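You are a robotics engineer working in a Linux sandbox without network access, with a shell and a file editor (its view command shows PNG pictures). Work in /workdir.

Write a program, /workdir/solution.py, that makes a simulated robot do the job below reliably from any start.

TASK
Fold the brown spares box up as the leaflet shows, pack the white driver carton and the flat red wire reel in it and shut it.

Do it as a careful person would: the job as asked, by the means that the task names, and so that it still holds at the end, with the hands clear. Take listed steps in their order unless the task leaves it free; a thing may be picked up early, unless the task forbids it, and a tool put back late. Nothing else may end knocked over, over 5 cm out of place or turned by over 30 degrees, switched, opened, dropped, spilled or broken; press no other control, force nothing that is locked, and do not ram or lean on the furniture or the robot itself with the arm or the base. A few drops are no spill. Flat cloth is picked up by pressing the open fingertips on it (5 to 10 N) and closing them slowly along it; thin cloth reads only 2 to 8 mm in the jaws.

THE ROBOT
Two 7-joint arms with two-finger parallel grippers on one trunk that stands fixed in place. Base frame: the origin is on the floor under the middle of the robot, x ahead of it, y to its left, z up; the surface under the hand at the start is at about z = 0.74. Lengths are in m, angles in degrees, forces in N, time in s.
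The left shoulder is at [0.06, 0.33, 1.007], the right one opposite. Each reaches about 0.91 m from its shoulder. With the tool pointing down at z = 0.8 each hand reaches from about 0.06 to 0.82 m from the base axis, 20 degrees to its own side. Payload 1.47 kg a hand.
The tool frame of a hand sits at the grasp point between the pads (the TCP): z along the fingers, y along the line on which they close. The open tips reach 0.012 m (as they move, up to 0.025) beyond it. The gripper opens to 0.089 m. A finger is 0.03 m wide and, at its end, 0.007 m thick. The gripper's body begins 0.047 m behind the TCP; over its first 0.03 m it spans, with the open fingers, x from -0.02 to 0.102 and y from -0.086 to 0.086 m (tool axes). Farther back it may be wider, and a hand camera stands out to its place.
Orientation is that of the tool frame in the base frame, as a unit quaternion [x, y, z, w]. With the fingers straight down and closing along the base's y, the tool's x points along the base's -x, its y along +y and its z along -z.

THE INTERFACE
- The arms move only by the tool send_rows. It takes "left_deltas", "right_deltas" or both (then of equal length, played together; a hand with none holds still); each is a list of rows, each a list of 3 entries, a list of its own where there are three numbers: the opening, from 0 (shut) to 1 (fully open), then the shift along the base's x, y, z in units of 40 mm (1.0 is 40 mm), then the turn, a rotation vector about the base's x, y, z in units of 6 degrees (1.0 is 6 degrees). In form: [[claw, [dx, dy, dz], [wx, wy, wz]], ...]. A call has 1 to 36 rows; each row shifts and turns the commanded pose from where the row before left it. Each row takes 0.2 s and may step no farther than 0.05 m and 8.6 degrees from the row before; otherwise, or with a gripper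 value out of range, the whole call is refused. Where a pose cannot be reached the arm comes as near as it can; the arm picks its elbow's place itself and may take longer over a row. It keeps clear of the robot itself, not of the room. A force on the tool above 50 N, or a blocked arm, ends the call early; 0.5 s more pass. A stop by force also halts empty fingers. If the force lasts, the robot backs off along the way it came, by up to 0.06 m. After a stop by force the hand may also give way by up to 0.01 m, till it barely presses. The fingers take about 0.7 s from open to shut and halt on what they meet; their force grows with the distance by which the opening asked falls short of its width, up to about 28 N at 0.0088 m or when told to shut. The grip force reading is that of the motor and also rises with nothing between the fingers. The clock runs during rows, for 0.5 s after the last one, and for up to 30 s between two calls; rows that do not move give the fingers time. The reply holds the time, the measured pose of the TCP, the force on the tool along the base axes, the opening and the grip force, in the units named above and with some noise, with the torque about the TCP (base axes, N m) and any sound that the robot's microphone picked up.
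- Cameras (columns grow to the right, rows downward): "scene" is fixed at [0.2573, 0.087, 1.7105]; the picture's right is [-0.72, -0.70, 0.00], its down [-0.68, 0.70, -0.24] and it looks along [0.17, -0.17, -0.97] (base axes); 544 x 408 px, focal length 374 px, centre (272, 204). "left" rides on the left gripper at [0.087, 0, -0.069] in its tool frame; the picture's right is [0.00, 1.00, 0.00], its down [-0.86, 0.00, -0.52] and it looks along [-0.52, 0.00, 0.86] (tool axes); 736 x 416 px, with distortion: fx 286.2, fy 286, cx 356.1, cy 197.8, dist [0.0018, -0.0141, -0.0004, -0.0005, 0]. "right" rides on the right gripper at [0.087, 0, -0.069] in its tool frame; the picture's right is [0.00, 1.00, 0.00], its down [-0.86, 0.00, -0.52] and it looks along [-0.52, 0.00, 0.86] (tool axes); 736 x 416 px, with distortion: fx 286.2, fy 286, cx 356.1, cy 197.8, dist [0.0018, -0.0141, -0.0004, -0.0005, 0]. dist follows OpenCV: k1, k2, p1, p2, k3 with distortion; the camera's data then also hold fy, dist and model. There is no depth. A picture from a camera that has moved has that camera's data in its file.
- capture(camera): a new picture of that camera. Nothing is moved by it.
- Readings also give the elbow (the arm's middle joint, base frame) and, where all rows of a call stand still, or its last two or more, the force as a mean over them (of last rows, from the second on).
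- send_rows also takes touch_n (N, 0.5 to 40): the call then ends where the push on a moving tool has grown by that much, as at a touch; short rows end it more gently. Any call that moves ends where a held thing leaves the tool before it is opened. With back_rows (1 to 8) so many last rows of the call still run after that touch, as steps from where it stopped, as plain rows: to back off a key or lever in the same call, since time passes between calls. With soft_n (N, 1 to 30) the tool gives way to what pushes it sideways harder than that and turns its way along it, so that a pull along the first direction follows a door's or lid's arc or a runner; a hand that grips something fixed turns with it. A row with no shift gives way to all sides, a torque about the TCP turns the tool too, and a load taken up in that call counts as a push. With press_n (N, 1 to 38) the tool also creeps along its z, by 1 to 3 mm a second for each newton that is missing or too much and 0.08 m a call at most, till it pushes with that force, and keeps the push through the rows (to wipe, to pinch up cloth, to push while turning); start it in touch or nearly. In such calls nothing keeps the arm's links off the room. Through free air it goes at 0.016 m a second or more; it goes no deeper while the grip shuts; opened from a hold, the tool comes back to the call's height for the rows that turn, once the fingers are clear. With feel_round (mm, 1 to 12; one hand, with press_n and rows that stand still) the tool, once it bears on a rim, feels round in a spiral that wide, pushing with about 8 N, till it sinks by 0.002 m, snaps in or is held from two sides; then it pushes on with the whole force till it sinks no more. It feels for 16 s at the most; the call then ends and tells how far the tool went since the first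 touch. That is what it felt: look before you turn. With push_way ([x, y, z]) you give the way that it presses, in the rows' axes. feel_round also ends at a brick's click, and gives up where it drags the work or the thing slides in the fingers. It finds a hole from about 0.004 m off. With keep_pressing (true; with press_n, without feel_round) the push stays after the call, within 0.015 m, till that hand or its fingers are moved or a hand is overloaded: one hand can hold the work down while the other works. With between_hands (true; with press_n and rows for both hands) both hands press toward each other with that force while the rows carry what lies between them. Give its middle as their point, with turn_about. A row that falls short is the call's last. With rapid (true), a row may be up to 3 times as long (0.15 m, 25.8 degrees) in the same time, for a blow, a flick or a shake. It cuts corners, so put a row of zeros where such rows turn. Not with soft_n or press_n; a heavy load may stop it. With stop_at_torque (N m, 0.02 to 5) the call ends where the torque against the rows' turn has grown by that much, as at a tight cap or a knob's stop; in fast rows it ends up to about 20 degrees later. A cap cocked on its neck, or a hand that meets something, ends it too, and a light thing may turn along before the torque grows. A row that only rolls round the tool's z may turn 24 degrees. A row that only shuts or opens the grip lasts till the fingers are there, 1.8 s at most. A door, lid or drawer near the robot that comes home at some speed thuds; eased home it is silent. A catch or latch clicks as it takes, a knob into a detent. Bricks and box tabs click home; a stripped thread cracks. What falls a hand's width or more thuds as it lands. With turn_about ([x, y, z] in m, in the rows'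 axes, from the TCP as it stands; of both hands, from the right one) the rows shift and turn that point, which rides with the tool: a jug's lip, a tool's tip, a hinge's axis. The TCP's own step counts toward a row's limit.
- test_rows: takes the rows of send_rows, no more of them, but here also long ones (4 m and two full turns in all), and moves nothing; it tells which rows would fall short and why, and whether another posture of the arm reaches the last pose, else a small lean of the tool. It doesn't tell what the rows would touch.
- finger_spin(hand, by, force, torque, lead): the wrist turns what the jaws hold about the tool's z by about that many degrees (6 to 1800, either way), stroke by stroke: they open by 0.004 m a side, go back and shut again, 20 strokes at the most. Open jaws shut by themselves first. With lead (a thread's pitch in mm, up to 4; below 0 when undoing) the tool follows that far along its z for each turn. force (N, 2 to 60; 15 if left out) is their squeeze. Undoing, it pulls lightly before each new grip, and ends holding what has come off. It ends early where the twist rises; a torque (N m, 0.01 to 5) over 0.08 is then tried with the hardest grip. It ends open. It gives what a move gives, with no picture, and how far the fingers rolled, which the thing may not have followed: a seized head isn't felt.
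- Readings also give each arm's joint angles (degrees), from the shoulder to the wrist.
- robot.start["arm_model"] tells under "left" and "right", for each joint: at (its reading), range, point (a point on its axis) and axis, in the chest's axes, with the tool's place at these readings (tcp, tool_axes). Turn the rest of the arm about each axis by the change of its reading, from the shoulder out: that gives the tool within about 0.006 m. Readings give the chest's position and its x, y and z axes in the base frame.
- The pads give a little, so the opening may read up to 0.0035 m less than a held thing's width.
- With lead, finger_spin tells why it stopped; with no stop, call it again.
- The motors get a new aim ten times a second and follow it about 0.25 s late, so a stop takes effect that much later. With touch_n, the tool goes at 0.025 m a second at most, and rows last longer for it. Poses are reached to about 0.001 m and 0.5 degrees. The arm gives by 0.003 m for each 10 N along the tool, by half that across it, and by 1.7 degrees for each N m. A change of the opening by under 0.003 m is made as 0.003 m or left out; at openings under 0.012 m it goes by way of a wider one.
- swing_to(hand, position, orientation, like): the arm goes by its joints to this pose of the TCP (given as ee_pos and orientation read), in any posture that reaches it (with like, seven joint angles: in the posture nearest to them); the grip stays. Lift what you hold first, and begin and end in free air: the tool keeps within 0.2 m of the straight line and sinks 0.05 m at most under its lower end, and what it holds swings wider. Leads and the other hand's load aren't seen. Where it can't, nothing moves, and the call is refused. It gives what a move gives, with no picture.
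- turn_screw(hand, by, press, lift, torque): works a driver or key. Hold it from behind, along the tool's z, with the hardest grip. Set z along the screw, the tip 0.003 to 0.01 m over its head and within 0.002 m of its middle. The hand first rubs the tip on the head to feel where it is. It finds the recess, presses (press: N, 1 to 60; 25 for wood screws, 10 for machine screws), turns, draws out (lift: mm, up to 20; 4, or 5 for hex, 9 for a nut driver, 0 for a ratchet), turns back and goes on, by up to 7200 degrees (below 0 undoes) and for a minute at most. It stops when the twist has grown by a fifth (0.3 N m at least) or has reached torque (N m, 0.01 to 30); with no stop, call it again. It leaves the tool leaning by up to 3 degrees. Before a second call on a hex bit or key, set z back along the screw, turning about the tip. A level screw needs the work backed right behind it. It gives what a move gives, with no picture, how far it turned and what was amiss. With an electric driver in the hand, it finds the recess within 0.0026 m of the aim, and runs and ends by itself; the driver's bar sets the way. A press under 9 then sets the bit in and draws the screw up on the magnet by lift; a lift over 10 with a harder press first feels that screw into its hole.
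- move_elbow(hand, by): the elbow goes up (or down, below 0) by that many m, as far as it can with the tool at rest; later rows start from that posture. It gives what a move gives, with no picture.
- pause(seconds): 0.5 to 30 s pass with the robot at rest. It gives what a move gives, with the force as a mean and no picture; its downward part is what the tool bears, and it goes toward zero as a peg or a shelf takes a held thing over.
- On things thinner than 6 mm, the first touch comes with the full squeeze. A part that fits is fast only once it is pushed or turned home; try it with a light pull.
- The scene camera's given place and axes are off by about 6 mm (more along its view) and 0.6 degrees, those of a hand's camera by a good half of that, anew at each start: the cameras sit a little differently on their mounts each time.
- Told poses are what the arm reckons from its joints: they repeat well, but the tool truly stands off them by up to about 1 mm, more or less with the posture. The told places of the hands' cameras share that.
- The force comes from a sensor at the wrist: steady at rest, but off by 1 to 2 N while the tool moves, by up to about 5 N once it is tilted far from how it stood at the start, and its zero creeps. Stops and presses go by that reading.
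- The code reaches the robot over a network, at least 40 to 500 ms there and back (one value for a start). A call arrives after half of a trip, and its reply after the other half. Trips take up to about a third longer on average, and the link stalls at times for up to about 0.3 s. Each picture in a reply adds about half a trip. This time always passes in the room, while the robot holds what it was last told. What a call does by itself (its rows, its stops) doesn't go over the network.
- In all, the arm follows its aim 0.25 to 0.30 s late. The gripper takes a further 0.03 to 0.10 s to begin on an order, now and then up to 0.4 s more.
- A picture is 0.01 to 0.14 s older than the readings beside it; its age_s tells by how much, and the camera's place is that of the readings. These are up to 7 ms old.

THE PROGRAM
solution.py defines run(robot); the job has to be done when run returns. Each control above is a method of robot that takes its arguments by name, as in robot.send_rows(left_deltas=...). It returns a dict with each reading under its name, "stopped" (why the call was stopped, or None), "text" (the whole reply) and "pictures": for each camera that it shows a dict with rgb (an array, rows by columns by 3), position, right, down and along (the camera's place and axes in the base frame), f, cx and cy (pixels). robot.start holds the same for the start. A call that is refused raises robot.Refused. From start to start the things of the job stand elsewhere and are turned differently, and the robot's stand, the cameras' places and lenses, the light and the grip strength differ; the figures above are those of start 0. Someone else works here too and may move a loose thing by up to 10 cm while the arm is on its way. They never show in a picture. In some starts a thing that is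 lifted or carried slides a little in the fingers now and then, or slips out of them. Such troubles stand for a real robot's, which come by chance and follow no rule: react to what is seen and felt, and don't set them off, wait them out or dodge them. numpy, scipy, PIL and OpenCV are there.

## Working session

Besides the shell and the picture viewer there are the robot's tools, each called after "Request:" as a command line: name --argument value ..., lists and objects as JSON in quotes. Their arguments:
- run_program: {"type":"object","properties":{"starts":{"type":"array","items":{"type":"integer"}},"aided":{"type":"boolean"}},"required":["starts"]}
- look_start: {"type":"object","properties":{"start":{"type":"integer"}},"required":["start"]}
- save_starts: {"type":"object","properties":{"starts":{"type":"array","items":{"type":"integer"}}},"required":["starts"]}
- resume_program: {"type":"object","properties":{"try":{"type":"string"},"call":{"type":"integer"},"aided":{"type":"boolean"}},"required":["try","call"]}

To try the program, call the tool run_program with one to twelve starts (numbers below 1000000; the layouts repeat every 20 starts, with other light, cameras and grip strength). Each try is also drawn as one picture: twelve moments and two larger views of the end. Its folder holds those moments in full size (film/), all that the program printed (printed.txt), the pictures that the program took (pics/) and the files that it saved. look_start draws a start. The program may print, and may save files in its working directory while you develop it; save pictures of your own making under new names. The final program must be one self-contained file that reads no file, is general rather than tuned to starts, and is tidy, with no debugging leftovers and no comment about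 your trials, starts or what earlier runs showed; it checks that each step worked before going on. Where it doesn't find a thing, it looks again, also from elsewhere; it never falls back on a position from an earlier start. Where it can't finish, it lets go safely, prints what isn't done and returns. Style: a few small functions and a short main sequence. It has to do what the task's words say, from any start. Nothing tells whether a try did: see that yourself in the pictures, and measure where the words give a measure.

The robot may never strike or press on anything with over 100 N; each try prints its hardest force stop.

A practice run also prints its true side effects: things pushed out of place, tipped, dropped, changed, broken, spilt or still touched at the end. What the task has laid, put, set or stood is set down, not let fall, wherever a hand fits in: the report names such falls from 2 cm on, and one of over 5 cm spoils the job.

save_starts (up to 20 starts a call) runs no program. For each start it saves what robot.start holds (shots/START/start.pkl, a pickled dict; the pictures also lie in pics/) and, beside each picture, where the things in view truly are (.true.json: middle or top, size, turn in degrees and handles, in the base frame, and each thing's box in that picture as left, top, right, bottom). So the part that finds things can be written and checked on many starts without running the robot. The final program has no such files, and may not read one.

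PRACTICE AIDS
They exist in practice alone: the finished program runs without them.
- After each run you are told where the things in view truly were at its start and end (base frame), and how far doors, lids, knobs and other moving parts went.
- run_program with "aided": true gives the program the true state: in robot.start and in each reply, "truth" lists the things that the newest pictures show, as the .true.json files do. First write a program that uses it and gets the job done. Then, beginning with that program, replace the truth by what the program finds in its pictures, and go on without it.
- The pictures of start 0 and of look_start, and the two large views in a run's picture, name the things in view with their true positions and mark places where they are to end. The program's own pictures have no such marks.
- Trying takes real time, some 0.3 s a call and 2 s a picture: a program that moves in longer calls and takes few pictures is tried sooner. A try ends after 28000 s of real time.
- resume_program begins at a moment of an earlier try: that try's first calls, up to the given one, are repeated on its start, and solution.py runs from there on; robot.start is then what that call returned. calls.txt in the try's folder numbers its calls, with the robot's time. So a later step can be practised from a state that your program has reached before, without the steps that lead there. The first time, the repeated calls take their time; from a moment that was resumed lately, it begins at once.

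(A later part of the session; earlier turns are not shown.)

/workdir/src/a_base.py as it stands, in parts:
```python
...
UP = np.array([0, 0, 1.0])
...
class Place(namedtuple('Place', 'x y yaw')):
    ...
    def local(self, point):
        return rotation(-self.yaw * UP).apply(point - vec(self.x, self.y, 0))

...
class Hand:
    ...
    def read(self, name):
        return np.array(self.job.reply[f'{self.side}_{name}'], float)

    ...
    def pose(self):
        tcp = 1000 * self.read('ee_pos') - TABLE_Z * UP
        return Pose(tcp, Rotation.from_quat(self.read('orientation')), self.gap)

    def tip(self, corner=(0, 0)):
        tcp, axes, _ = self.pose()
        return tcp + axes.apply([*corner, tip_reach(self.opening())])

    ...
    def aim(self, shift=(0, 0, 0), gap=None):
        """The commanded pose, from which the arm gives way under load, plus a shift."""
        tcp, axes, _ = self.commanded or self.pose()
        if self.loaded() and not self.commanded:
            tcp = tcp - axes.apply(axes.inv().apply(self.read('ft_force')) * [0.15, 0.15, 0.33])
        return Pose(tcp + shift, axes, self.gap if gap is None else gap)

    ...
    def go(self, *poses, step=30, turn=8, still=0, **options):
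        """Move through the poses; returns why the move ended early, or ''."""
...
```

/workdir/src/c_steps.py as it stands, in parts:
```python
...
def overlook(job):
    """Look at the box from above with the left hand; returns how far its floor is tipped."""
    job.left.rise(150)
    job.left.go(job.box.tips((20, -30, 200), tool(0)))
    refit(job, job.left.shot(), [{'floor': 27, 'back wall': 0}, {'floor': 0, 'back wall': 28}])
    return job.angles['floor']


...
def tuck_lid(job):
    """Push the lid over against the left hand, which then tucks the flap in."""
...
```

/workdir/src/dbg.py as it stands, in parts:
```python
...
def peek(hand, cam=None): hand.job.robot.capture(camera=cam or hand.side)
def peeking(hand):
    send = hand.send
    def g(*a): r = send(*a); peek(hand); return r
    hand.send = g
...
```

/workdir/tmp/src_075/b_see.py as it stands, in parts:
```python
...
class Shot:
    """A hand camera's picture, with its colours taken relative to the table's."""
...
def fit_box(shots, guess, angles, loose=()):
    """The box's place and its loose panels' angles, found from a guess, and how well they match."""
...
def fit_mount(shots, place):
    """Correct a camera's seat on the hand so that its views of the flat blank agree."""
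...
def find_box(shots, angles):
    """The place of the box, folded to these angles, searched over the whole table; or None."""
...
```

View /workdir/tmp/m.png

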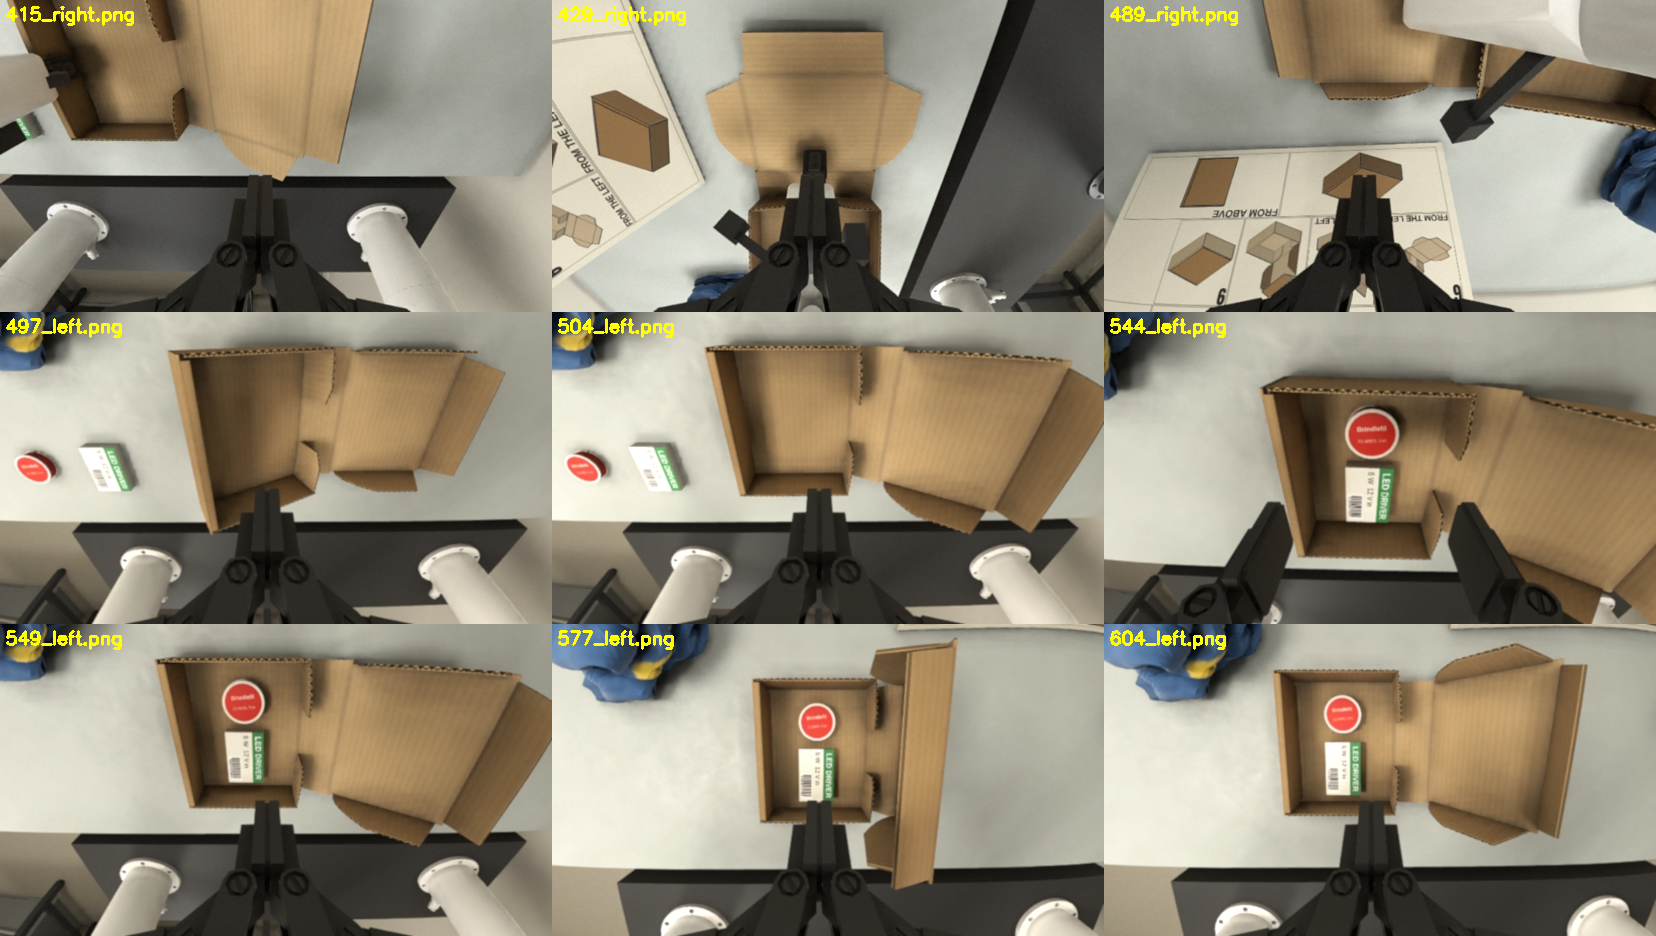

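```bash
cd /workdir && cat runs/087_start6063/pics/549_left.json | head -c 900; echo; grep -n capture runs/087_start6063/calls.txt | awk '{printf "%s ", $2 == "" ? $1 : $1}'; ls tmp/*.py | tr '\n' ' '; cat tmp/fin.py
```

```text
{"position": [0.5024, 0.0784, 1.0339], "right": [-0.0031, -1.0, 0.0009], "down": [-0.855, 0.003, 0.5187], "along": [-0.5187, 0.0008, -0.855], "f": 286.2, "cx": 356.1, "cy": 197.8, "fy": 286.0, "dist": [0.0018, -0.0141, -0.0004, -0.0005, 0], "model": "radial", "age_s": 0.027}
11:11 13:13 19:19 22:22 25:25 28:28 34:34 37:37 40:40 43:43 54:54 56:56 63:63 78:78 82:82 97:97 108:108 110:110 124:124 144:144 152:152 163:163 176:176 196:196 204:204 213:213 231:231 242:242 250:250 276:276 329:329 347:347 366:366 379:379 389:389 394:394 412:412 418:418 436:436 444:444 451:451 455:455 470:470 474:474 489:489 494:494 521:521 547:547 tmp/V.py tmp/col.py tmp/fin.py tmp/g.py tmp/h.py tmp/it.py tmp/lay.py tmp/t.py tmp/t1.py tmp/t10.py tmp/t11.py tmp/t12.py tmp/t13.py tmp/t14.py tmp/t2.py tmp/t3.py tmp/t4.py tmp/t5.py tmp/t6.py tmp/t7.py tmp/t8.py tmp/t9.py tmp/wall.py import sys,glob,cv2,numpy as np
rows=[]
for d in sum((sorted(glob.glob(f'/workdir/runs/{p}*')) for p in sys.argv[2:]),[]):
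    P=sorted(glob.glob(d+'/pics/*_left.png'),key=lambda p:int(p.split('/')[-1].split('_')[0]))[-2:]
    t=[cv2.imread(p) for p in P]; t=[cv2.resize(i[:,110:630],(325,260)) for i in t]
    r=np.hstack(t); cv2.putText(r,d.split('start')[-1],(4,18),0,0.6,(0,255,255),2); rows.append(r)
if len(rows)%2: rows.append(np.zeros_like(rows[0]))
cv2.imwrite(sys.argv[1],np.vstack([np.hstack(rows[k:k+2]) for k in range(0,len(rows),2)]))
```

```bash
cd /workdir && cat > tmp/st.py <<'E'
"""st.py RUN : rebuild mounts from a final run's pictures, and write #STEP lines into a side file"""
import sys,glob,json,cv2,numpy as np
src=''.join(open(f'/workdir/src/{f}.py').read() for f in ('a_base','b_see','c_steps')); exec(src)
def load(p):
    j=json.load(open(p[:-4]+'.json')); j['rgb']=cv2.imread(p)[...,::-1].copy(); return j
def pics(d,side): return sorted(glob.glob(d+f'/pics/*_{side}.png'),key=lambda p:int(p.split('/')[-1].split('_')[0]))
def mounts(d):
    out=[]
    for side in ('left','right'):
        m=np.zeros(6); P=pics(d,side)[2:6]; shots=[Shot(load(p),m) for p in P]
        b=fit_mount(shots,find_box(shots,{})); out.append(m)
    return out
if __name__=='__main__':
    d=sorted(glob.glob(f'/workdir/runs/{sys.argv[1]}*'))[-1]
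    M=mounts(d); print(M)
    A={'near side':90,'far side':90,'front wall':90,'wall top':88,'inner wall':92,'near back ear':88,'far back ear':88,'near front ear':88,'far front ear':88,'flap':60,'near wing':88,'far wing':88,'floor':0,'back wall':28,'lid':0}
    sh=Shot(load(pics(d,'left')[int(sys.argv[2])]),M[0])
    b=find_box([sh],A); f=fit_box([sh],b,A,['back wall']); print(f)
    open(d+'/printed.txt','a').write('#STEP 14 shut_lid 0 '+json.dumps({'goal':[f[0].x,20,0],'box':list(map(float,f[0])),'angles':{k:float(v) for k,v in f[1].items()},'items':{},'mounts':[m.tolist() for m in M],'clicks':2,'pressing':[False,False],'gaps':None})+'\n')
E
python3 tmp/st.py 087_start6063 -3
./ex 087_start6063 14 493 <<'E'
overlook(job)
peeking(L); peeking(R)
tuck_lid(job)
E
```

```text
[array([-0.54485281, -0.02597312, -3.21493548, -0.2863508 , -0.25100126,
        0.07154953]), array([-2.71717967e+00,  3.18883508e-01, -2.34008369e+00,  2.97046964e-02,
       -1.29816752e-01, -8.02359654e-04])]
(Place(x=np.float64(383.0101968636804), y=np.float64(-199.3740372065677), yaw=np.float64(175.75394642022454)), {'near side': 90, 'far side': 90, 'front wall': 90, 'wall top': 88, 'inner wall': 92, 'near back ear': 88, 'far back ear': 88, 'near front ear': 88, 'far front ear': 88, 'flap': 60, 'near wing': 88, 'far wing': 88, 'floor': 0, 'back wall': np.float64(12.317890149176609), 'lid': 0}, np.float64(519.3897032326753))
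087_start6063 call 493
```

Request:
resume_program --try "087_start6063" --call 493 --aided true

```text
start 6063: the program crashed; ended at 987 s after 2 calls; force stops 0; side effects: none; picture: runs/088_start6063/film.png
truly, at the start (base frame, m): brown spares box middle [0.41, -0.131, 0.741], turned -179.0 degrees; white driver carton middle [0.314, 0.166, 0.748], turned 118.0 degrees; brown spares box inside top [0.41, -0.133, 0.743], turned -179.0 degrees; flat red wire reel middle [0.443, 0.146, 0.748], turned -95.0 degrees; blue workshop t-shirt middle [0.578, 0.358, 0.784], its own corners (two of the hem, then the upper outer ends) [[0.672, 0.366, 0.744], [0.568, 0.339, 0.742], [0.658, 0.487, 0.752], [0.647, 0.298, 0.741]], the middle of its top edge [0.467, 0.39, 0.744], 12% lying open; brown spares box back wall middle [0.412, -0.236, 0.741], turned to -0.0 degrees (shut 90.0, open 0.0); brown spares box inner wall middle [0.407, 0.034, 0.741], turned to -0.0 degrees (shut 90.0, open 0.0); box leaflet middle [0.669, -0.206, 0.873], turned -87.0 degrees; brown spares box left back ear middle [0.531, -0.231, 0.741], turned to 0.0 degrees (shut 90.0, open 0.0); brown spares box left side middle [0.529, -0.129, 0.741], turned to -0.0 degrees (shut 90.0, open 0.0); brown spares box wall top middle [0.407, 0.004, 0.741], turned to -0.0 degrees (shut 90.0, open 0.0); brown spares box right back ear middle [0.293, -0.236, 0.741], turned to 0.0 degrees (shut 90.0, open 0.0); brown spares box right side middle [0.291, -0.134, 0.741], turned to -0.0 degrees (shut 90.0, open 0.0); brown spares box lid middle [0.414, -0.335, 0.741], turned to 0.0 degrees (shut 90.0, open 0.0); brown spares box front wall middle [0.408, -0.027, 0.741], turned to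 -0.0 degrees (shut 90.0, open 0.0); brown spares box left lid wing middle [0.522, -0.336, 0.741], turned to 0.0 degrees (shut 90.0, open 0.0)
truly, at the end (base frame, m): brown spares box middle [0.395, 0.109, 0.741], turned -180.0 degrees; white driver carton middle [0.36, 0.109, 0.751], turned 180.0 degrees; brown spares box inside top [0.395, 0.108, 0.743], turned -180.0 degrees; flat red wire reel middle [0.438, 0.108, 0.751], turned -85.0 degrees; brown spares box lid flap middle [0.396, -0.141, 0.86], turned to 59.7 degrees (shut 90.0, open 0.0); brown spares box right lid wing middle [0.307, -0.071, 0.823], turned to 83.9 degrees (shut 90.0, open 0.0); brown spares box lid middle [0.396, -0.078, 0.803], turned to -0.2 degrees (shut 90.0, open 0.0); brown spares box left lid wing middle [0.484, -0.071, 0.823], turned to 85.9 degrees (shut 90.0, open 0.0); brown spares box back wall middle [0.396, 0.009, 0.755], turned to 29.0 degrees (shut 90.0, open 0.0); brown spares box right back ear middle [0.333, 0.034, 0.769], turned to 85.3 degrees (shut 90.0, open 0.0); brown spares box left back ear middle [0.458, 0.033, 0.769], turned to 83.5 degrees (shut 90.0, open 0.0); box leaflet middle [0.669, -0.206, 0.873], turned -87.0 degrees; brown spares box right side middle [0.303, 0.109, 0.769], turned to 89.2 degrees (shut 90.0, open 0.0); brown spares box left side middle [0.487, 0.11, 0.769], turned to 89.2 degrees (shut 90.0, open 0.0); brown spares box wall top middle [0.395, 0.183, 0.797], turned to 89.6 degrees (shut 90.0, open 0.0); brown spares box inner wall middle [0.395, 0.179, 0.769], turned to 89.7 degrees (shut 90.0, open 0.0)
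truly, parts that move: brown spares box back wall turns from 90 (shut) to 0 (open) degrees: -0 at the start, -0.1 to 84.5 on the way, 29 at the end; brown spares box inner wall turns from 90 (shut) to 0 (open) degrees: -0 at the start, -8.2 to 108.4 on the way, 89.7 at the end; brown spares box left back ear turns from 90 (shut) to 0 (open) degrees: 0 at the start, -14 to 160.5 on the way, 83.5 at the end; brown spares box left side turns from 90 (shut) to 0 (open) degrees: -0 at the start, -0 to 141.5 on the way, 89.2 at the end; brown spares box wall top turns from 90 (shut) to 0 (open) degrees: -0 at the start, -0 to 113.1 on the way, 89.6 at the end; brown spares box right back ear turns from 90 (shut) to 0 (open) degrees: 0 at the start, -6.4 to 163.4 on the way, 85.3 at the end; brown spares box right side turns from 90 (shut) to 0 (open) degrees: -0 at the start, -0 to 137.8 on the way, 89.2 at the end; brown spares box lid turns from 90 (shut) to 0 (open) degrees: 0 at the start, -0.4 to 5.7 on the way, -0.2 at the end
                                                                                                                                                                                                                                                                                                                                                                                                                                                                                                                                                                                                                                                                                                                                                                                                                                                                                                                                                                                                                                                                                                                                                                                                                                                                                                                                                                                                            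                                              
Traceback (most recent call last):
  File "solution.py", line 1251, in run
    try: _run(spy)
         ~~~~^^^^^
  File "solution.py", line 1154, in run
    if not attempt(job, step):
           ~~~~~~~^^^^^^^^^^^
  File "solution.py", line 1169, in attempt
    def attempt(job, step): step(job); return True
                            ~~~~^^^^^
  File "solution.py", line 1247, in g
    step(j)
    ~~~~^^^
  File "solution.py", line 1163, in exp
    overlook(job)
    ~~~~~~~~^^^^^
  File "solution.py", line 1034, in overlook
    job.left.go(job.box.tips((20, -30, 200), tool(0)))
    ~~~~~~~~~~~^^^^^^^^^^^^^^^^^^^^^^^^^^^^^^^^^^^^^^^
  File "solution.py", line 154, in go
    stop = self.send(path[:37], options)
  File "solution.py", line 146, in send
    raise Trouble(f'the {self.side} arm cannot reach its place')
<run_path>.Trouble: the left arm cannot reach its place
```

```bash
cd /workdir && sed -i '/^#STEP/d' runs/087_start6063/printed.txt && sed -i 's/b=find_box(\[sh\],A); f=/b=Place(*map(float,sys.argv[3:6])); f=/' tmp/st.py && python3 tmp/st.py 087_start6063 -3 395 109 0 | tail -1 | cut -c1-140
./ex 087_start6063 14 493 <<'E'
overlook(job)
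peeking(L); peeking(R)
tuck_lid(job)
E
```

```text
(Place(x=np.float64(395.35338748519433), y=np.float64(109.31492569568132), yaw=np.float64(0.031065365879761362)), {'near side': 90, 'far sid
087_start6063 call 493
```

Request:
resume_program --try "087_start6063" --call 493 --aided true

```text
start 6063: the program ran to its end; ended at 1040 s after 45 calls; force stops 0; side effects: none; picture: runs/089_start6063/film.png
truly, at the start (base frame, m): brown spares box middle [0.41, -0.131, 0.741], turned -179.0 degrees; white driver carton middle [0.314, 0.166, 0.748], turned 118.0 degrees; brown spares box inside top [0.41, -0.133, 0.743], turned -179.0 degrees; flat red wire reel middle [0.443, 0.146, 0.748], turned -95.0 degrees; blue workshop t-shirt middle [0.578, 0.358, 0.784], its own corners (two of the hem, then the upper outer ends) [[0.672, 0.366, 0.744], [0.568, 0.339, 0.742], [0.658, 0.487, 0.752], [0.647, 0.298, 0.741]], the middle of its top edge [0.467, 0.39, 0.744], 12% lying open; brown spares box back wall middle [0.412, -0.236, 0.741], turned to -0.0 degrees (shut 90.0, open 0.0); brown spares box inner wall middle [0.407, 0.034, 0.741], turned to -0.0 degrees (shut 90.0, open 0.0); box leaflet middle [0.669, -0.206, 0.873], turned -87.0 degrees; brown spares box left back ear middle [0.531, -0.231, 0.741], turned to 0.0 degrees (shut 90.0, open 0.0); brown spares box left side middle [0.529, -0.129, 0.741], turned to -0.0 degrees (shut 90.0, open 0.0); brown spares box wall top middle [0.407, 0.004, 0.741], turned to -0.0 degrees (shut 90.0, open 0.0); brown spares box right back ear middle [0.293, -0.236, 0.741], turned to 0.0 degrees (shut 90.0, open 0.0); brown spares box right side middle [0.291, -0.134, 0.741], turned to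 -0.0 degrees (shut 90.0, open 0.0); brown spares box lid middle [0.414, -0.335, 0.741], turned to 0.0 degrees (shut 90.0, open 0.0); brown spares box front wall middle [0.408, -0.027, 0.741], turned to -0.0 degrees (shut 90.0, open 0.0); brown spares box left lid wing middle [0.522, -0.336, 0.741], turned to 0.0 degrees (shut 90.0, open 0.0)
truly, at the end (base frame, m): brown spares box middle [0.396, 0.11, 0.741], turned -180.0 degrees; brown spares box back wall middle [0.396, 0.033, 0.769], turned to 87.6 degrees (shut 90.0, open 0.0); brown spares box lid middle [0.396, 0.103, 0.798], turned to 91.4 degrees (shut 90.0, open 0.0); brown spares box left back ear middle [0.459, 0.037, 0.769], turned to 89.4 degrees (shut 90.0, open 0.0); brown spares box left lid wing middle [0.484, 0.107, 0.777], turned to 88.0 degrees (shut 90.0, open 0.0); brown spares box right lid wing middle [0.308, 0.107, 0.777], turned to 88.0 degrees (shut 90.0, open 0.0); brown spares box left side middle [0.488, 0.11, 0.769], turned to 89.2 degrees (shut 90.0, open 0.0); brown spares box right side middle [0.304, 0.11, 0.769], turned to 89.2 degrees (shut 90.0, open 0.0); brown spares box wall top middle [0.396, 0.184, 0.797], turned to 89.5 degrees (shut 90.0, open 0.0); brown spares box lid flap middle [0.396, 0.176, 0.776], turned to 88.2 degrees (shut 90.0, open 0.0); brown spares box front wall middle [0.396, 0.187, 0.769], turned to 89.5 degrees (shut 90.0, open 0.0); brown spares box left front ear middle [0.459, 0.184, 0.769], turned to 89.6 degrees (shut 90.0, open 0.0); blue workshop t-shirt middle [0.578, 0.357, 0.783], its own corners (two of the hem, then the upper outer ends) [[0.672, 0.366, 0.744], [0.568, 0.339, 0.742], [0.658, 0.487, 0.752], [0.647, 0.298, 0.741]], the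 middle of its top edge [0.467, 0.39, 0.744], 12% lying open; box leaflet middle [0.669, -0.206, 0.873], turned -87.0 degrees
truly, parts that move: brown spares box back wall turns from 90 (shut) to 0 (open) degrees: -0 at the start, -0 to 90.5 on the way, 87.6 at the end; brown spares box inner wall turns from 90 (shut) to 0 (open) degrees: -0 at the start, -0 to 89.7 on the way, 89.7 at the end; brown spares box left back ear turns from 90 (shut) to 0 (open) degrees: 0 at the start, 0 to 90.1 on the way, 89.4 at the end; brown spares box left side turns from 90 (shut) to 0 (open) degrees: -0 at the start, -0 to 89.2 on the way, 89.2 at the end; brown spares box wall top turns from 90 (shut) to 0 (open) degrees: -0 at the start, -0 to 89.6 on the way, 89.5 at the end; brown spares box right back ear turns from 90 (shut) to 0 (open) degrees: 0 at the start, 0 to 90.1 on the way, 89.4 at the end; brown spares box right side turns from 90 (shut) to 0 (open) degrees: -0 at the start, -0 to 89.2 on the way, 89.2 at the end; brown spares box lid turns from 90 (shut) to 0 (open) degrees: 0 at the start, -0.4 to 91.4 on the way, 91.4 at the end
```

```bash
cd /workdir && ./lf 089 60 170
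```

```text
== runs/089_start6063
494 rise<overlook l [ 20.3 -29.7 200.1] F[-1.1 0.7 -0.9] g0.0
495 overlook<exp l [ 20.3 -29.7 200.1] F[-1.2 1.1 -0.8] g0.0
496 shot<overlook l [ 20.3 -29.7 200.1] F[-0.9 1. -0.8] g0.0
497 shot<overlook TRUE bw=29 fbe=84 fw=86 fl=60 box(395,109,0.0)
* fit_box (397.3,119.4,-1.3) 762 f=24
* fit_box (395.7,109.0,-0.0) 1315 bw=30
498 tuck_lid<exp l [ -0.5 113.1 27.6] F[-1. 1. -1.] g30.0
499 tuck_lid<exp TRUE bw=29 fbe=84 fl=60 box(395,109,0.0)
500 tuck_lid<exp l [ 0.2 91. 27.7] F[-0.8 0.9 -1.2] g30.0
501 tuck_lid<exp TRUE bw=29 fbe=84 fl=60 box(395,108,0.0)
502 swing<raise_lid r [ 0.2 -340.8 146. ] F[ 0.4 -0.4 0. ] g0.0 X-451 q[ 4 -16 -9 149 38 57 -28]
503 raise_lid<tuck_lid r [ -0.2 -340.5 9.1] F[ 0.4 -0.3 0.4] g0.0 X-437
504 raise_lid<tuck_lid TRUE bw=29 fw=90 fbe=84 fw=86 fl=60 nw=84 box(395,108,0.0)
505 raise_lid<tuck_lid r [ -0.6 -91.5 175.4] F[ 0.5 -0.3 -0.1] g0.0 X-404
506 raise_lid<tuck_lid TRUE bw=83 fw=90 fw=86 l=7 fl=60 nw=84 box(396,108,0.0, tilt 1)
507 raise_lid<tuck_lid r [ -0.4 -82.9 176.7] F[ 0.5 -0.6 0.2] g0.0 X-399
508 raise_lid<tuck_lid TRUE bw=85 fw=90 fw=86 l=7 fl=60 nw=84 box(396,108,0.0, tilt 1)
509 tuck_lid<exp r [ -0.4 -72.3 165.6] F[ 0.5 -1. 0.3] g60.0 X-390
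510 tuck_lid<exp TRUE bw=90 fw=90 fw=86 l=10 fl=60 nw=84 box(396,106,0.0, tilt 5)
511 tuck_lid<exp r [ 0.8 -71.9 146.3] F[ 0.2 -1.5 1. ] g60.0 X-383
512 tuck_lid<exp TRUE bw=90 fw=90 fw=86 l=17 fl=60 nw=84 box(396,109,0.0)
513 tuck_lid<exp r [ -0.2 -81.6 117.1] F[ 0.2 -1.7 1.8] g60.0 X-378
514 tuck_lid<exp TRUE bw=90 fw=90 fw=86 l=17 fl=60 nw=84 box(396,109,0.0)
515 tuck_lid<exp r [ 0. -87.1 92.4] F[ 0.9 -2.1 1.6] g60.0 X-371
516 tuck_lid<exp TRUE bw=90 fw=90 fw=86 l=19 fl=60 nw=84 box(396,109,0.0)
517 tuck_lid<exp r [ -0.1 -72.9 85.8] F[ 1. -2.5 1.1] g60.0 X-361
518 tuck_lid<exp TRUE bw=90 fw=90 fw=86 l=34 fl=60 nw=84 box(396,109,0.0)
519 tuck_lid<exp r [ 0.1 -64.2 80. ] F[ 1.6 -2.5 1.6] g60.0 X-355
520 tuck_lid<exp TRUE bw=90 fw=90 fw=86 l=44 fl=60 nw=86 box(396,109,0.0)
521 tuck_lid<exp r [ -0.3 -57. 72.4] F[ 1. -2.4 1.9] g60.0 X-348
522 tuck_lid<exp TRUE bw=90 fw=90 fw=87 l=54 fl=60 nw=87 box(396,109,0.0)
523 tuck_lid<exp r [ 0.1 -52.2 63.7] F[ 0.9 -3.7 2.3] g60.4 X-343
524 tuck_lid<exp TRUE bw=90 fw=90 fw=88 l=64 fl=60 nw=88 box(396,109,0.0)
525 tuck_lid<exp l [ -0.1 129.7 89.1] F[-0.9 0.7 -1.1] g30.0
526 tuck_lid<exp TRUE bw=90 fw=90 fw=88 l=63 fl=60 nw=88 box(396,111,0.0)
527 tuck_lid<exp l [-0.1 78. 63.7] F[-0.8 2.5 -1.6] g30.0
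528 tuck_lid<exp TRUE bw=90 fw=90 fw=88 l=63 fl=104 nw=87 box(396,111,0.0)
529 tuck_lid<exp r [ 0.9 -51.5 51.9] F[-1.5 -1.9 7.7] g61.2 X-338
530 tuck_lid<exp TRUE bw=88 fw=90 fw=88 l=78 fl=105 nw=88 box(396,111,0.0)
531 tuck_lid<exp l [ 0.4 100.8 72.6] F[-0.8 1.2 -1.1] g30.0 STOP the held thing left the tool; the commanded
532 tuck_lid<exp TRUE bw=87 fw=90 fw=88 l=82 fl=93 nw=88 box(396,111,0.0)
533 tuck_lid<exp l [ -0.3 164.8 137.2] F[-0.2 1.1 -0.8] g30.0
534 tuck_lid<exp TRUE bw=87 fw=90 fw=88 l=82 fl=93 nw=88 box(396,111,0.0)
535 tuck_lid<exp r [ 1.2 -51.5 40.2] F[1.2 0.4 2.9] g60.4 X-333
536 tuck_lid<exp TRUE bw=88 fw=90 fw=88 l=91 fl=88 nw=88 box(396,111,0.0)
537 tuck_lid<exp r [ 1.1 -67.6 63.6] F[ 0.7 -0.3 0.1] g60.0 X-351
538 tuck_lid<exp TRUE bw=88 fw=90 fw=88 l=91 fl=88 nw=88 box(396,110,0.0)
The box is folded, packed and shut.
```

```bash
cd /workdir && ./ex 087_start6063 14 508 <<'E'
print(job.box, 'L', job.box.local(L.tip()), L.read('ft_force'), 'R', job.box.local(R.tip()), R.read('ft_force'), R.pose().axes.as_euler('ZYX',degrees=True), L.pose().axes.as_euler('ZYX',degrees=True))
print(job.reply['text'][:300])
peek(L); peek(R); peek(L,'scene')
E
sed -n '/^49[4-9] \|^5[01][0-9] /p' runs/087_start6063/calls.txt | awk '{printf "%s:%.1f ", $1, $2-p; p=$2}'; echo; for r in 087_start6042 087_start6084 087_start6126; do tail -35 runs/$r/calls.txt | awk '{printf "%s:%.1f ", $3=="send_rows"?"":$4=="send_rows"?"":$4, $2-p; p=$2}'; echo; done
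```

```text
087_start6063 call 508
494:980.4 495:5.5 496:1.7 497:2.5 498:1.9 499:7.9 500:1.9 501:1.5 502:1.9 503:2.1 504:1.9 505:1.5 506:1.3 507:1.3 508:1.1 509:1.7 510:4.5 511:2.5 512:3.1 513:4.3 514:1.1 515:1.5 516:1.0 517:1.1 518:3.3 519:3.1 
:1009.5 swing_to:2.5 :1.9 :7.9 :1.9 :1.5 :1.6 :1.9 :1.7 :1.5 :1.3 :1.3 :1.0 :1.7 :4.5 :3.3 :3.0 :1.7 :2.8 :1.9 :0.9 :1.1 :3.3 :3.2 :0.8 capture:0.2 :3.9 :4.5 :1.0 :1.1 :2.1 :0.9 :1.7 :0.9 :1.3 
:993.0 :1.6 swing_to:2.5 :1.8 :7.9 :1.8 :1.5 :1.6 :2.1 :1.6 :1.5 :1.2 :1.3 :1.0 :1.6 :4.5 :3.2 :3.1 :2.7 :1.8 :0.9 :1.2 :3.4 :3.2 :0.9 capture:0.1 :3.4 :4.5 :0.9 :1.2 :1.8 :0.8 :1.7 :0.8 :1.3 
:979.1 swing_to:1.6 :1.8 :7.9 :1.8 :1.6 :1.6 :2.0 :1.6 :1.5 :1.2 :1.2 :1.0 :1.6 :4.5 :3.2 :1.4 :2.9 :2.6 :1.8 :1.6 :1.0 :3.3 :3.0 :0.9 capture:0.1 :4.3 :4.4 :0.9 :1.0 :1.9 :0.8 :1.6 :0.9 :1.2 
```

Request:
resume_program --try "087_start6063" --call 508 --aided true

```text
start 6063: the program ran to its end; ended at 1015 s after 3 calls; force stops 0; side effects: spares box front is still touched; spares box back is still touched; spares box lid is still touched; picture: runs/090_start6063/film.png
truly, at the start (base frame, m): brown spares box middle [0.41, -0.131, 0.741], turned -179.0 degrees; white driver carton middle [0.314, 0.166, 0.748], turned 118.0 degrees; brown spares box inside top [0.41, -0.133, 0.743], turned -179.0 degrees; flat red wire reel middle [0.443, 0.146, 0.748], turned -95.0 degrees; blue workshop t-shirt middle [0.578, 0.358, 0.784], its own corners (two of the hem, then the upper outer ends) [[0.672, 0.366, 0.744], [0.568, 0.339, 0.742], [0.658, 0.487, 0.752], [0.647, 0.298, 0.741]], the middle of its top edge [0.467, 0.39, 0.744], 12% lying open; brown spares box back wall middle [0.412, -0.236, 0.741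], turned to -0.0 degrees (shut 90.0, open 0.0); brown spares box inner wall middle [0.407, 0.034, 0.741], turned to -0.0 degrees (shut 90.0, open 0.0); box leaflet middle [0.669, -0.206, 0.873], turned -87.0 degrees; brown spares box left back ear middle [0.531, -0.231, 0.741], turned to 0.0 degrees (shut 90.0, open 0.0); brown spares box left side middle [0.529, -0.129, 0.741], turned to -0.0 degrees (shut 90.0, open 0.0); brown spares box wall top middle [0.407, 0.004, 0.741], turned to -0.0 degrees (shut 90.0, open 0.0); brown spares box right back ear middle [0.293, -0.236, 0.741], turned to 0.0 degrees (shut 90.0, open 0.0); brown spares box right side middle [0.291, -0.134, 0.741], turned to -0.0 degrees (shut 90.0, open 0.0); brown spares box lid middle [0.414, -0.335, 0.741], turned to 0.0 degrees (shut 90.0, open 0.0); brown spares box front wall middle [0.408, -0.027, 0.741], turned to -0.0 degrees (shut 90.0, open 0.0); brown spares box left lid wing middle [0.522, -0.336, 0.741], turned to 0.0 degrees (shut 90.0, open 0.0)
truly, at the end (base frame, m): brown spares box middle [0.395, 0.109, 0.741], turned 180.0 degrees; brown spares box wall top middle [0.395, 0.183, 0.797], turned to 89.5 degrees (shut 90.0, open 0.0); brown spares box front wall middle [0.395, 0.186, 0.769], turned to 89.5 degrees (shut 90.0, open 0.0); brown spares box back wall middle [0.394, 0.033, 0.769], turned to 90.4 degrees (shut 90.0, open 0.0); brown spares box lid middle [0.395, 0.098, 0.828], turned to 63.9 degrees (shut 90.0, open 0.0); brown spares box lid flap middle [0.395, 0.181, 0.845], turned to 59.7 degrees (shut 90.0, open 0.0); brown spares box left back ear middle [0.457, 0.036, 0.769], turned to 90.1 degrees (shut 90.0, open 0.0); brown spares box left lid wing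 middle [0.483, 0.11, 0.81], turned to 87.5 degrees (shut 90.0, open 0.0); brown spares box right lid wing middle [0.307, 0.11, 0.81], turned to 87.5 degrees (shut 90.0, open 0.0); brown spares box left side middle [0.487, 0.109, 0.769], turned to 89.2 degrees (shut 90.0, open 0.0); brown spares box right side middle [0.303, 0.11, 0.769], turned to 89.2 degrees (shut 90.0, open 0.0); blue workshop t-shirt middle [0.578, 0.357, 0.783], its own corners (two of the hem, then the upper outer ends) [[0.672, 0.366, 0.744], [0.568, 0.339, 0.742], [0.658, 0.487, 0.752], [0.647, 0.298, 0.741]], the middle of its top edge [0.467, 0.39, 0.744], 12% lying open; box leaflet middle [0.669, -0.206, 0.873], turned -87.0 degrees
truly, parts that move: brown spares box back wall turns from 90 (shut) to 0 (open) degrees: -0 at the start, -0 to 90.5 on the way, 90.4 at the end; brown spares box inner wall turns from 90 (shut) to 0 (open) degrees: -0 at the start, -0 to 89.8 on the way, 89.8 at the end; brown spares box left back ear turns from 90 (shut) to 0 (open) degrees: 0 at the start, 0 to 90.1 on the way, 90.1 at the end; brown spares box left side turns from 90 (shut) to 0 (open) degrees: -0 at the start, -0 to 89.2 on the way, 89.2 at the end; brown spares box wall top turns from 90 (shut) to 0 (open) degrees: -0 at the start, -0 to 89.6 on the way, 89.5 at the end; brown spares box right back ear turns from 90 (shut) to 0 (open) degrees: 0 at the start, 0 to 90.1 on the way, 90.1 at the end; brown spares box right side turns from 90 (shut) to 0 (open) degrees: -0 at the start, -0 to 89.2 on the way, 89.2 at the end; brown spares box lid turns from 90 (shut) to 0 (open) degrees: 0 at the start, -0.4 to 63.9 on the way, 63.9 at the end
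```

```bash
cd /workdir && ./lf 090 20 300; ./ex 087_start6063 14 510 <<'E'
print(job.box, 'L', job.box.local(L.tip()), L.read('ft_force'), 'R', job.box.local(R.tip()), R.read('ft_force'))
print(job.reply['text'][:300])
peek(L); peek(R); peek(L,'scene')
E
```

```text
== runs/090_start6063
Place(x=395.35338748519433, y=109.31492569568132, yaw=0.031065365879761362) L [ 0.  91.5 26.9] [-0.9  2.7 -1. ] R [ -0.8 -52.4  63.8] [ 0.1 -3.3  3.4] [   0.    -0.3 -145. ] [ 89.8  29.9 179.9]
time_s: 1014.4
left_ee_pos: [0.3953, 0.2131, 0.7883]
left_orientation: [0.684, 0.682, -0.182, 0.183]
left_ft_force: [-0.9, 2.7, -1.0]
left_ft_torque: [-0.17, -0.07, 0.05]
left_opening: 0.03
left_gripper_force: 0.2
left_joint angles: [51.0, 1.6, -43.4, 152.1, 57.4, 37.4, 47.5]
left_elbow: [0.117, 0.3
509 exp TRUE bw=90 fw=88 l=64 fl=60 nw=88 box(395,109,0.0)
510 exp TRUE bw=90 fw=90 fw=88 l=64 fl=60 nw=88 box(395,109,0.0)
511 exp TRUE bw=90 fw=90 fw=88 l=64 fl=60 nw=88 box(395,109,0.0)
The box is folded, packed and shut.
087_start6063 call 510
```

Request:
resume_program --try "087_start6063" --call 511 --aided true

```text
start 6063: the program ran to its end; ended at 1024 s after 3 calls; force stops 0; side effects: spares box back is still touched; spares box flap is still touched; picture: runs/091_start6063/film.png
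truly, at the start (base frame, m): brown spares box middle [0.41, -0.131, 0.741], turned -179.0 degrees; white driver carton middle [0.314, 0.166, 0.748], turned 118.0 degrees; brown spares box inside top [0.41, -0.133, 0.743], turned -179.0 degrees; flat red wire reel middle [0.443, 0.146, 0.748], turned -95.0 degrees; blue workshop t-shirt middle [0.578, 0.358, 0.784], its own corners (two of the hem, then the upper outer ends) [[0.672, 0.366, 0.744], [0.568, 0.339, 0.742], [0.658, 0.487, 0.752], [0.647, 0.298, 0.741]], the middle of its top edge [0.467, 0.39, 0.744], 12% lying open; brown spares box back wall middle [0.412, -0.236, 0.741], turned to -0.0 degrees (shut 90.0, open 0.0); brown spares box inner wall middle [0.407, 0.034, 0.741], turned to -0.0 degrees (shut 90.0, open 0.0); box leaflet middle [0.669, -0.206, 0.873], turned -87.0 degrees; brown spares box left back ear middle [0.531, -0.231, 0.741], turned to 0.0 degrees (shut 90.0, open 0.0); brown spares box left side middle [0.529, -0.129, 0.741], turned to -0.0 degrees (shut 90.0, open 0.0); brown spares box wall top middle [0.407, 0.004, 0.741], turned to -0.0 degrees (shut 90.0, open 0.0); brown spares box right back ear middle [0.293, -0.236, 0.741], turned to 0.0 degrees (shut 90.0, open 0.0); brown spares box right side middle [0.291, -0.134, 0.741], turned to -0.0 degrees (shut 90.0, open 0.0); brown spares box lid middle [0.414, -0.335, 0.741], turned to 0.0 degrees (shut 90.0, open 0.0); brown spares box front wall middle [0.408, -0.027, 0.741], turned to -0.0 degrees (shut 90.0, open 0.0); brown spares box left lid wing middle [0.522, -0.336, 0.741], turned to 0.0 degrees (shut 90.0, open 0.0)
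truly, at the end (base frame, m): brown spares box middle [0.395, 0.111, 0.742], turned 180.0 degrees; white driver carton middle [0.36, 0.112, 0.751], turned 179.0 degrees; flat red wire reel middle [0.438, 0.111, 0.751], turned -86.0 degrees; brown spares box lid flap middle [0.395, 0.17, 0.821], turned to 106.3 degrees (shut 90.0, open 0.0); brown spares box wall top middle [0.395, 0.185, 0.797], turned to 89.5 degrees (shut 90.0, open 0.0); brown spares box back wall middle [0.395, 0.034, 0.77], turned to 89.2 degrees (shut 90.0, open 0.0); brown spares box lid middle [0.395, 0.102, 0.821], turned to 71.4 degrees (shut 90.0, open 0.0); brown spares box front wall middle [0.395, 0.188, 0.769], turned to 89.5 degrees (shut 90.0, open 0.0); brown spares box left back ear middle [0.457, 0.038, 0.77], turned to 89.6 degrees (shut 90.0, open 0.0); brown spares box left lid wing middle [0.483, 0.112, 0.802], turned to 87.6 degrees (shut 90.0, open 0.0); brown spares box right lid wing middle [0.307, 0.112, 0.802], turned to 87.6 degrees (shut 90.0, open 0.0); brown spares box left side middle [0.487, 0.111, 0.769], turned to 89.2 degrees (shut 90.0, open 0.0); brown spares box right side middle [0.303, 0.111, 0.769], turned to 89.2 degrees (shut 90.0, open 0.0); blue workshop t-shirt middle [0.578, 0.357, 0.783], its own corners (two of the hem, then the upper outer ends) [[0.672, 0.366, 0.744], [0.568, 0.339, 0.742], [0.658, 0.487, 0.752], [0.647, 0.298, 0.741]], the middle of its top edge [0.467, 0.39, 0.744], 12% lying open; box leaflet middle [0.669, -0.206, 0.873], turned -87.0 degrees
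truly, parts that move: brown spares box back wall turns from 90 (shut) to 0 (open) degrees: -0 at the start, -0 to 90.4 on the way, 89.2 at the end; brown spares box inner wall turns from 90 (shut) to 0 (open) degrees: -0 at the start, -0 to -0 on the way, -0 at the end; brown spares box left back ear turns from 90 (shut) to 0 (open) degrees: 0 at the start, 0 to 90.1 on the way, 89.6 at the end; brown spares box left side turns from 90 (shut) to 0 (open) degrees: -0 at the start, -0 to 89.2 on the way, 89.2 at the end; brown spares box wall top turns from 90 (shut) to 0 (open) degrees: -0 at the start, -0 to 89.5 on the way, 89.5 at the end; brown spares box right back ear turns from 90 (shut) to 0 (open) degrees: 0 at the start, 0 to 0 on the way, 0 at the end; brown spares box right side turns from 90 (shut) to 0 (open) degrees: -0 at the start, -0 to 89.2 on the way, 89.2 at the end; brown spares box lid turns from 90 (shut) to 0 (open) degrees: 0 at the start, 0 to 71.4 on the way, 71.4 at the end
```

```bash
cd /workdir && ./lf 091 20 300; ls runs/091*/pics
```

```text
== runs/091_start6063
Place(x=395.35338748519433, y=109.31492569568132, yaw=0.031065365879761362) L [ 0.  77.7 62.3] [-1.   2.7  0.1] R [ -0.6 -51.5  58.2] [ 0.6 -1.7 -0.7]
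time_s: 1023.1
left_ee_pos: [0.3954, 0.1912, 0.8266]
left_orientation: [0.706, 0.703, -0.061, 0.06]
left_ft_force: [-1.0, 2.7, 0.1]
left_ft_torque: [-0.16, -0.16, 0.05]
left_opening: 0.03
left_gripper_force: 0.2
left_joint angles: [45.1, -8.3, -26.7, 152.5, 10.5, 32.3, 99.5]
left_elbow: [0.08, 0.343
511 exp TRUE bw=89 fw=90 fw=88 l=71 fl=106 nw=88 box(395,111,0.0)
512 exp TRUE bw=89 fw=90 fw=88 l=71 fl=106 nw=88 box(395,111,0.0)
513 exp TRUE bw=89 fw=90 fw=88 l=71 fl=106 nw=88 box(395,111,0.0)
The box is folded, packed and shut.
571_left.json
571_left.png
572_right.json
572_right.png
573_scene.json
573_scene.png
```

```bash
cd /workdir && ./ex 087_start6063 14 510 <<'E'
print(job.box, 'L', job.box.local(L.tip()), L.read('ft_force'), 'R', job.box.local(R.tip()), R.read('ft_force'))
print(job.reply['text'][-400:])
R.gap=60
peek(L)
start=R.aim()
for d in range(2,19,2):
    R.go(start._replace(tcp=start.tcp-d*UP), step=1.5, still=2)
    print('     L', L.read('ft_force'), 'Rtq', R.read('ft_torque')*100)
    peek(R)
E
```

```text
087_start6063 call 510
```

Request:
resume_program --try "087_start6063" --call 510 --aided true

```text
start 6063: the program ran to its end; ended at 1037 s after 19 calls; force stops 0; side effects: spares box back is still touched; spares box lid is still touched; spares box flap is still touched; picture: runs/092_start6063/film.png
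truly, at the start (base frame, m): brown spares box middle [0.41, -0.131, 0.741], turned -179.0 degrees; white driver carton middle [0.314, 0.166, 0.748], turned 118.0 degrees; brown spares box inside top [0.41, -0.133, 0.743], turned -179.0 degrees; flat red wire reel middle [0.443, 0.146, 0.748], turned -95.0 degrees; blue workshop t-shirt middle [0.578, 0.358, 0.784], its own corners (two of the hem, then the upper outer ends) [[0.672, 0.366, 0.744], [0.568, 0.339, 0.742], [0.658, 0.487, 0.752], [0.647, 0.298, 0.741]], the middle of its top edge [0.467, 0.39, 0.744], 12% lying open; brown spares box back wall middle [0.412, -0.236, 0.741], turned to -0.0 degrees (shut 90.0, open 0.0); brown spares box inner wall middle [0.407, 0.034, 0.741], turned to -0.0 degrees (shut 90.0, open 0.0); box leaflet middle [0.669, -0.206, 0.873], turned -87.0 degrees; brown spares box left back ear middle [0.531, -0.231, 0.741], turned to 0.0 degrees (shut 90.0, open 0.0); brown spares box left side middle [0.529, -0.129, 0.741], turned to -0.0 degrees (shut 90.0, open 0.0); brown spares box wall top middle [0.407, 0.004, 0.741], turned to -0.0 degrees (shut 90.0, open 0.0); brown spares box right back ear middle [0.293, -0.236, 0.741], turned to 0.0 degrees (shut 90.0, open 0.0); brown spares box right side middle [0.291, -0.134, 0.741], turned to -0.0 degrees (shut 90.0, open 0.0); brown spares box lid middle [0.414, -0.335, 0.741], turned to 0.0 degrees (shut 90.0, open 0.0); brown spares box front wall middle [0.408, -0.027, 0.741], turned to -0.0 degrees (shut 90.0, open 0.0); brown spares box left lid wing middle [0.522, -0.336, 0.741], turned to 0.0 degrees (shut 90.0, open 0.0)
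truly, at the end (base frame, m): brown spares box middle [0.395, 0.113, 0.741], turned 180.0 degrees; white driver carton middle [0.36, 0.113, 0.751], turned 179.0 degrees; brown spares box inside top [0.395, 0.111, 0.743], turned 180.0 degrees; flat red wire reel middle [0.439, 0.112, 0.751], turned -86.0 degrees; brown spares box lid flap middle [0.396, 0.171, 0.807], turned to 109.2 degrees (shut 90.0, open 0.0); brown spares box wall top middle [0.396, 0.186, 0.797], turned to 89.5 degrees (shut 90.0, open 0.0); brown spares box back wall middle [0.395, 0.035, 0.769], turned to 88.3 degrees (shut 90.0, open 0.0); brown spares box lid middle [0.395, 0.104, 0.813], turned to 78.2 degrees (shut 90.0, open 0.0); brown spares box front wall middle [0.396, 0.189, 0.769], turned to 89.5 degrees (shut 90.0, open 0.0); brown spares box left back ear middle [0.458, 0.039, 0.769], turned to 89.5 degrees (shut 90.0, open 0.0); brown spares box left front ear middle [0.458, 0.186, 0.769], turned to 89.6 degrees (shut 90.0, open 0.0); brown spares box left lid wing middle [0.483, 0.112, 0.794], turned to 87.7 degrees (shut 90.0, open 0.0); brown spares box right lid wing middle [0.308, 0.112, 0.794], turned to 87.7 degrees (shut 90.0, open 0.0); brown spares box left side middle [0.487, 0.112, 0.769], turned to 89.2 degrees (shut 90.0, open 0.0); brown spares box right side middle [0.303, 0.113, 0.769], turned to 89.2 degrees (shut 90.0, open 0.0); blue workshop t-shirt middle [0.578, 0.357, 0.783], its own corners (two of the hem, then the upper outer ends) [[0.672, 0.366, 0.744], [0.568, 0.339, 0.742], [0.658, 0.487, 0.752], [0.647, 0.298, 0.741]], the middle of its top edge [0.467, 0.39, 0.744], 12% lying open
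truly, parts that move: brown spares box back wall turns from 90 (shut) to 0 (open) degrees: -0 at the start, -0 to 90.4 on the way, 88.3 at the end; brown spares box inner wall turns from 90 (shut) to 0 (open) degrees: -0 at the start, -0 to -0 on the way, -0 at the end; brown spares box left back ear turns from 90 (shut) to 0 (open) degrees: 0 at the start, 0 to 90.1 on the way, 89.5 at the end; brown spares box left side turns from 90 (shut) to 0 (open) degrees: -0 at the start, -0 to 89.2 on the way, 89.2 at the end; brown spares box wall top turns from 90 (shut) to 0 (open) degrees: -0 at the start, -0 to 89.5 on the way, 89.5 at the end; brown spares box right back ear turns from 90 (shut) to 0 (open) degrees: 0 at the start, 0 to 0 on the way, 0 at the end; brown spares box right side turns from 90 (shut) to 0 (open) degrees: -0 at the start, -0 to 89.2 on the way, 89.2 at the end; brown spares box lid turns from 90 (shut) to 0 (open) degrees: 0 at the start, 0 to 78.2 on the way, 78.2 at the end
```

```bash
cd /workdir && ./lf 092 50 200; ls runs/092*/pics | grep png; python3 -c "
import cv2,numpy as np,glob
ims=[cv2.imread(f) for f in ['runs/091_start6063/pics/571_left.png','runs/091_start6063/pics/572_right.png']]
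s=cv2.imread('runs/091_start6063/pics/573_scene.png'); s=cv2.resize(s[150:358,100:468],(736,416))
r=sorted(glob.glob('runs/092*/pics/*right.png'))
cv2.imwrite('tmp/m.png',np.vstack([np.hstack(ims),np.hstack([s,cv2.imread(r[-1])])]))"
```

```text
== runs/092_start6063
Place(x=395.35338748519433, y=109.31492569568132, yaw=0.031065365879761362) L [-0.1 77.2 62.7] [-0.4  2.6 -1.2] R [ -0.4 -51.8  63.4] [ 0.7 -2.4  2. ]
[0.7, -2.4, 2.0]
right_mean force: [0.3, -2.2, 2.15]
right_ft_torque: [0.17, 0.1, 0.07]
right_opening: 0.06
right_gripper_force: 0.1
right_joint angles: [26.8, 13.1, 18.2, 134.3, 70.3, 21.7, -20.7]
right_elbow: [0.1549, -0.2641, 1.281]
left joints allow a turn about the tool's z of: [330.0, -80.0]
chest position: [-0.0, -0.0, 1.0069]
chest axes: [[1.0, 0.0, 0.0], [0.0, 1.0, 0.0], [0.0, 0.0, 1.0]]
511 exp TRUE bw=90 fw=90 fw=88 l=63 fl=107 nw=88 box(395,113,0.0)
512 exp r [ -0.5 -51.9 63. ] F[-0.1 -2.1 4.5] g60.4 X-342
L [ 0.   2.7 -1.8] Rtq [16.  7.  9.]
513 exp TRUE bw=90 fw=90 fw=88 l=63 fl=107 nw=88 box(395,113,0.0)
514 exp r [ -0.2 -51.4 62.4] F[-1.2 -3.1 6.6] g60.8 X-341
L [ 0.1  3.2 -2.9] Rtq [36. 11. 10.]
515 exp TRUE bw=90 fw=90 fw=88 l=63 fl=107 nw=88 box(395,113,0.0)
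516 exp r [ -0.1 -50.8 61.7] F[-1.7 -2.8 7.6] g60.8 X-341
L [-0.3  3.3 -3.2] Rtq [33.  7.  8.]
517 exp TRUE bw=90 fw=90 fw=88 l=64 fl=108 nw=88 box(395,113,0.0)
518 exp r [ 0.1 -50.5 60. ] F[-0.6 -2.1 7.6] g61.2 X-340
L [-0.5  3.3 -3. ] Rtq [39.  9. 11.]
519 exp TRUE bw=90 fw=90 fw=88 l=66 fl=110 nw=88 box(395,113,0.0)
520 exp r [ 0.2 -50.2 56.7] F[ 0.1 -1.5 6.7] g60.8 X-339
L [-0.3  3.2 -2.7] Rtq [23. 12. 12.]
521 exp TRUE bw=90 fw=90 fw=88 l=70 fl=110 nw=88 box(395,113,0.0)
522 exp r [ 0. -50.1 55.4] F[-0.2 -1.9 6.7] g60.8 X-338
L [-0.6  3.5 -2.6] Rtq [30. 11.  9.]
523 exp TRUE bw=89 fw=90 fw=88 l=72 fl=109 nw=88 box(395,113,0.0)
524 exp r [ 0.2 -49.9 53.6] F[-0.5 -2.1 7.3] g60.8 X-338
L [-0.5  3.7 -3. ] Rtq [29.  9.  8.]
525 exp TRUE bw=89 fw=90 fw=88 l=75 fl=110 nw=88 box(395,113,0.0)
526 exp r [ 0.2 -50.5 52. ] F[-1. -3.2 7.9] g61.2 X-337
L [-0.4  3.8 -3.5] Rtq [41.  8.  7.]
527 exp TRUE bw=88 fw=90 fw=88 l=77 fl=109 nw=88 box(395,113,0.0)
528 exp r [ 0.4 -50.1 51.1] F[-0.9 -3.2 8.8] g61.2 X-337
L [-0.2  4.3 -3.5] Rtq [38. 11.  9.]
529 exp TRUE bw=88 fw=90 fw=88 l=78 fl=109 nw=88 box(395,113,0.0)
The box is folded, packed and shut.
570_left.png
572_right.png
574_right.png
576_right.png
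578_right.png
580_right.png
582_right.png
584_right.png
586_right.png
588_right.png
```

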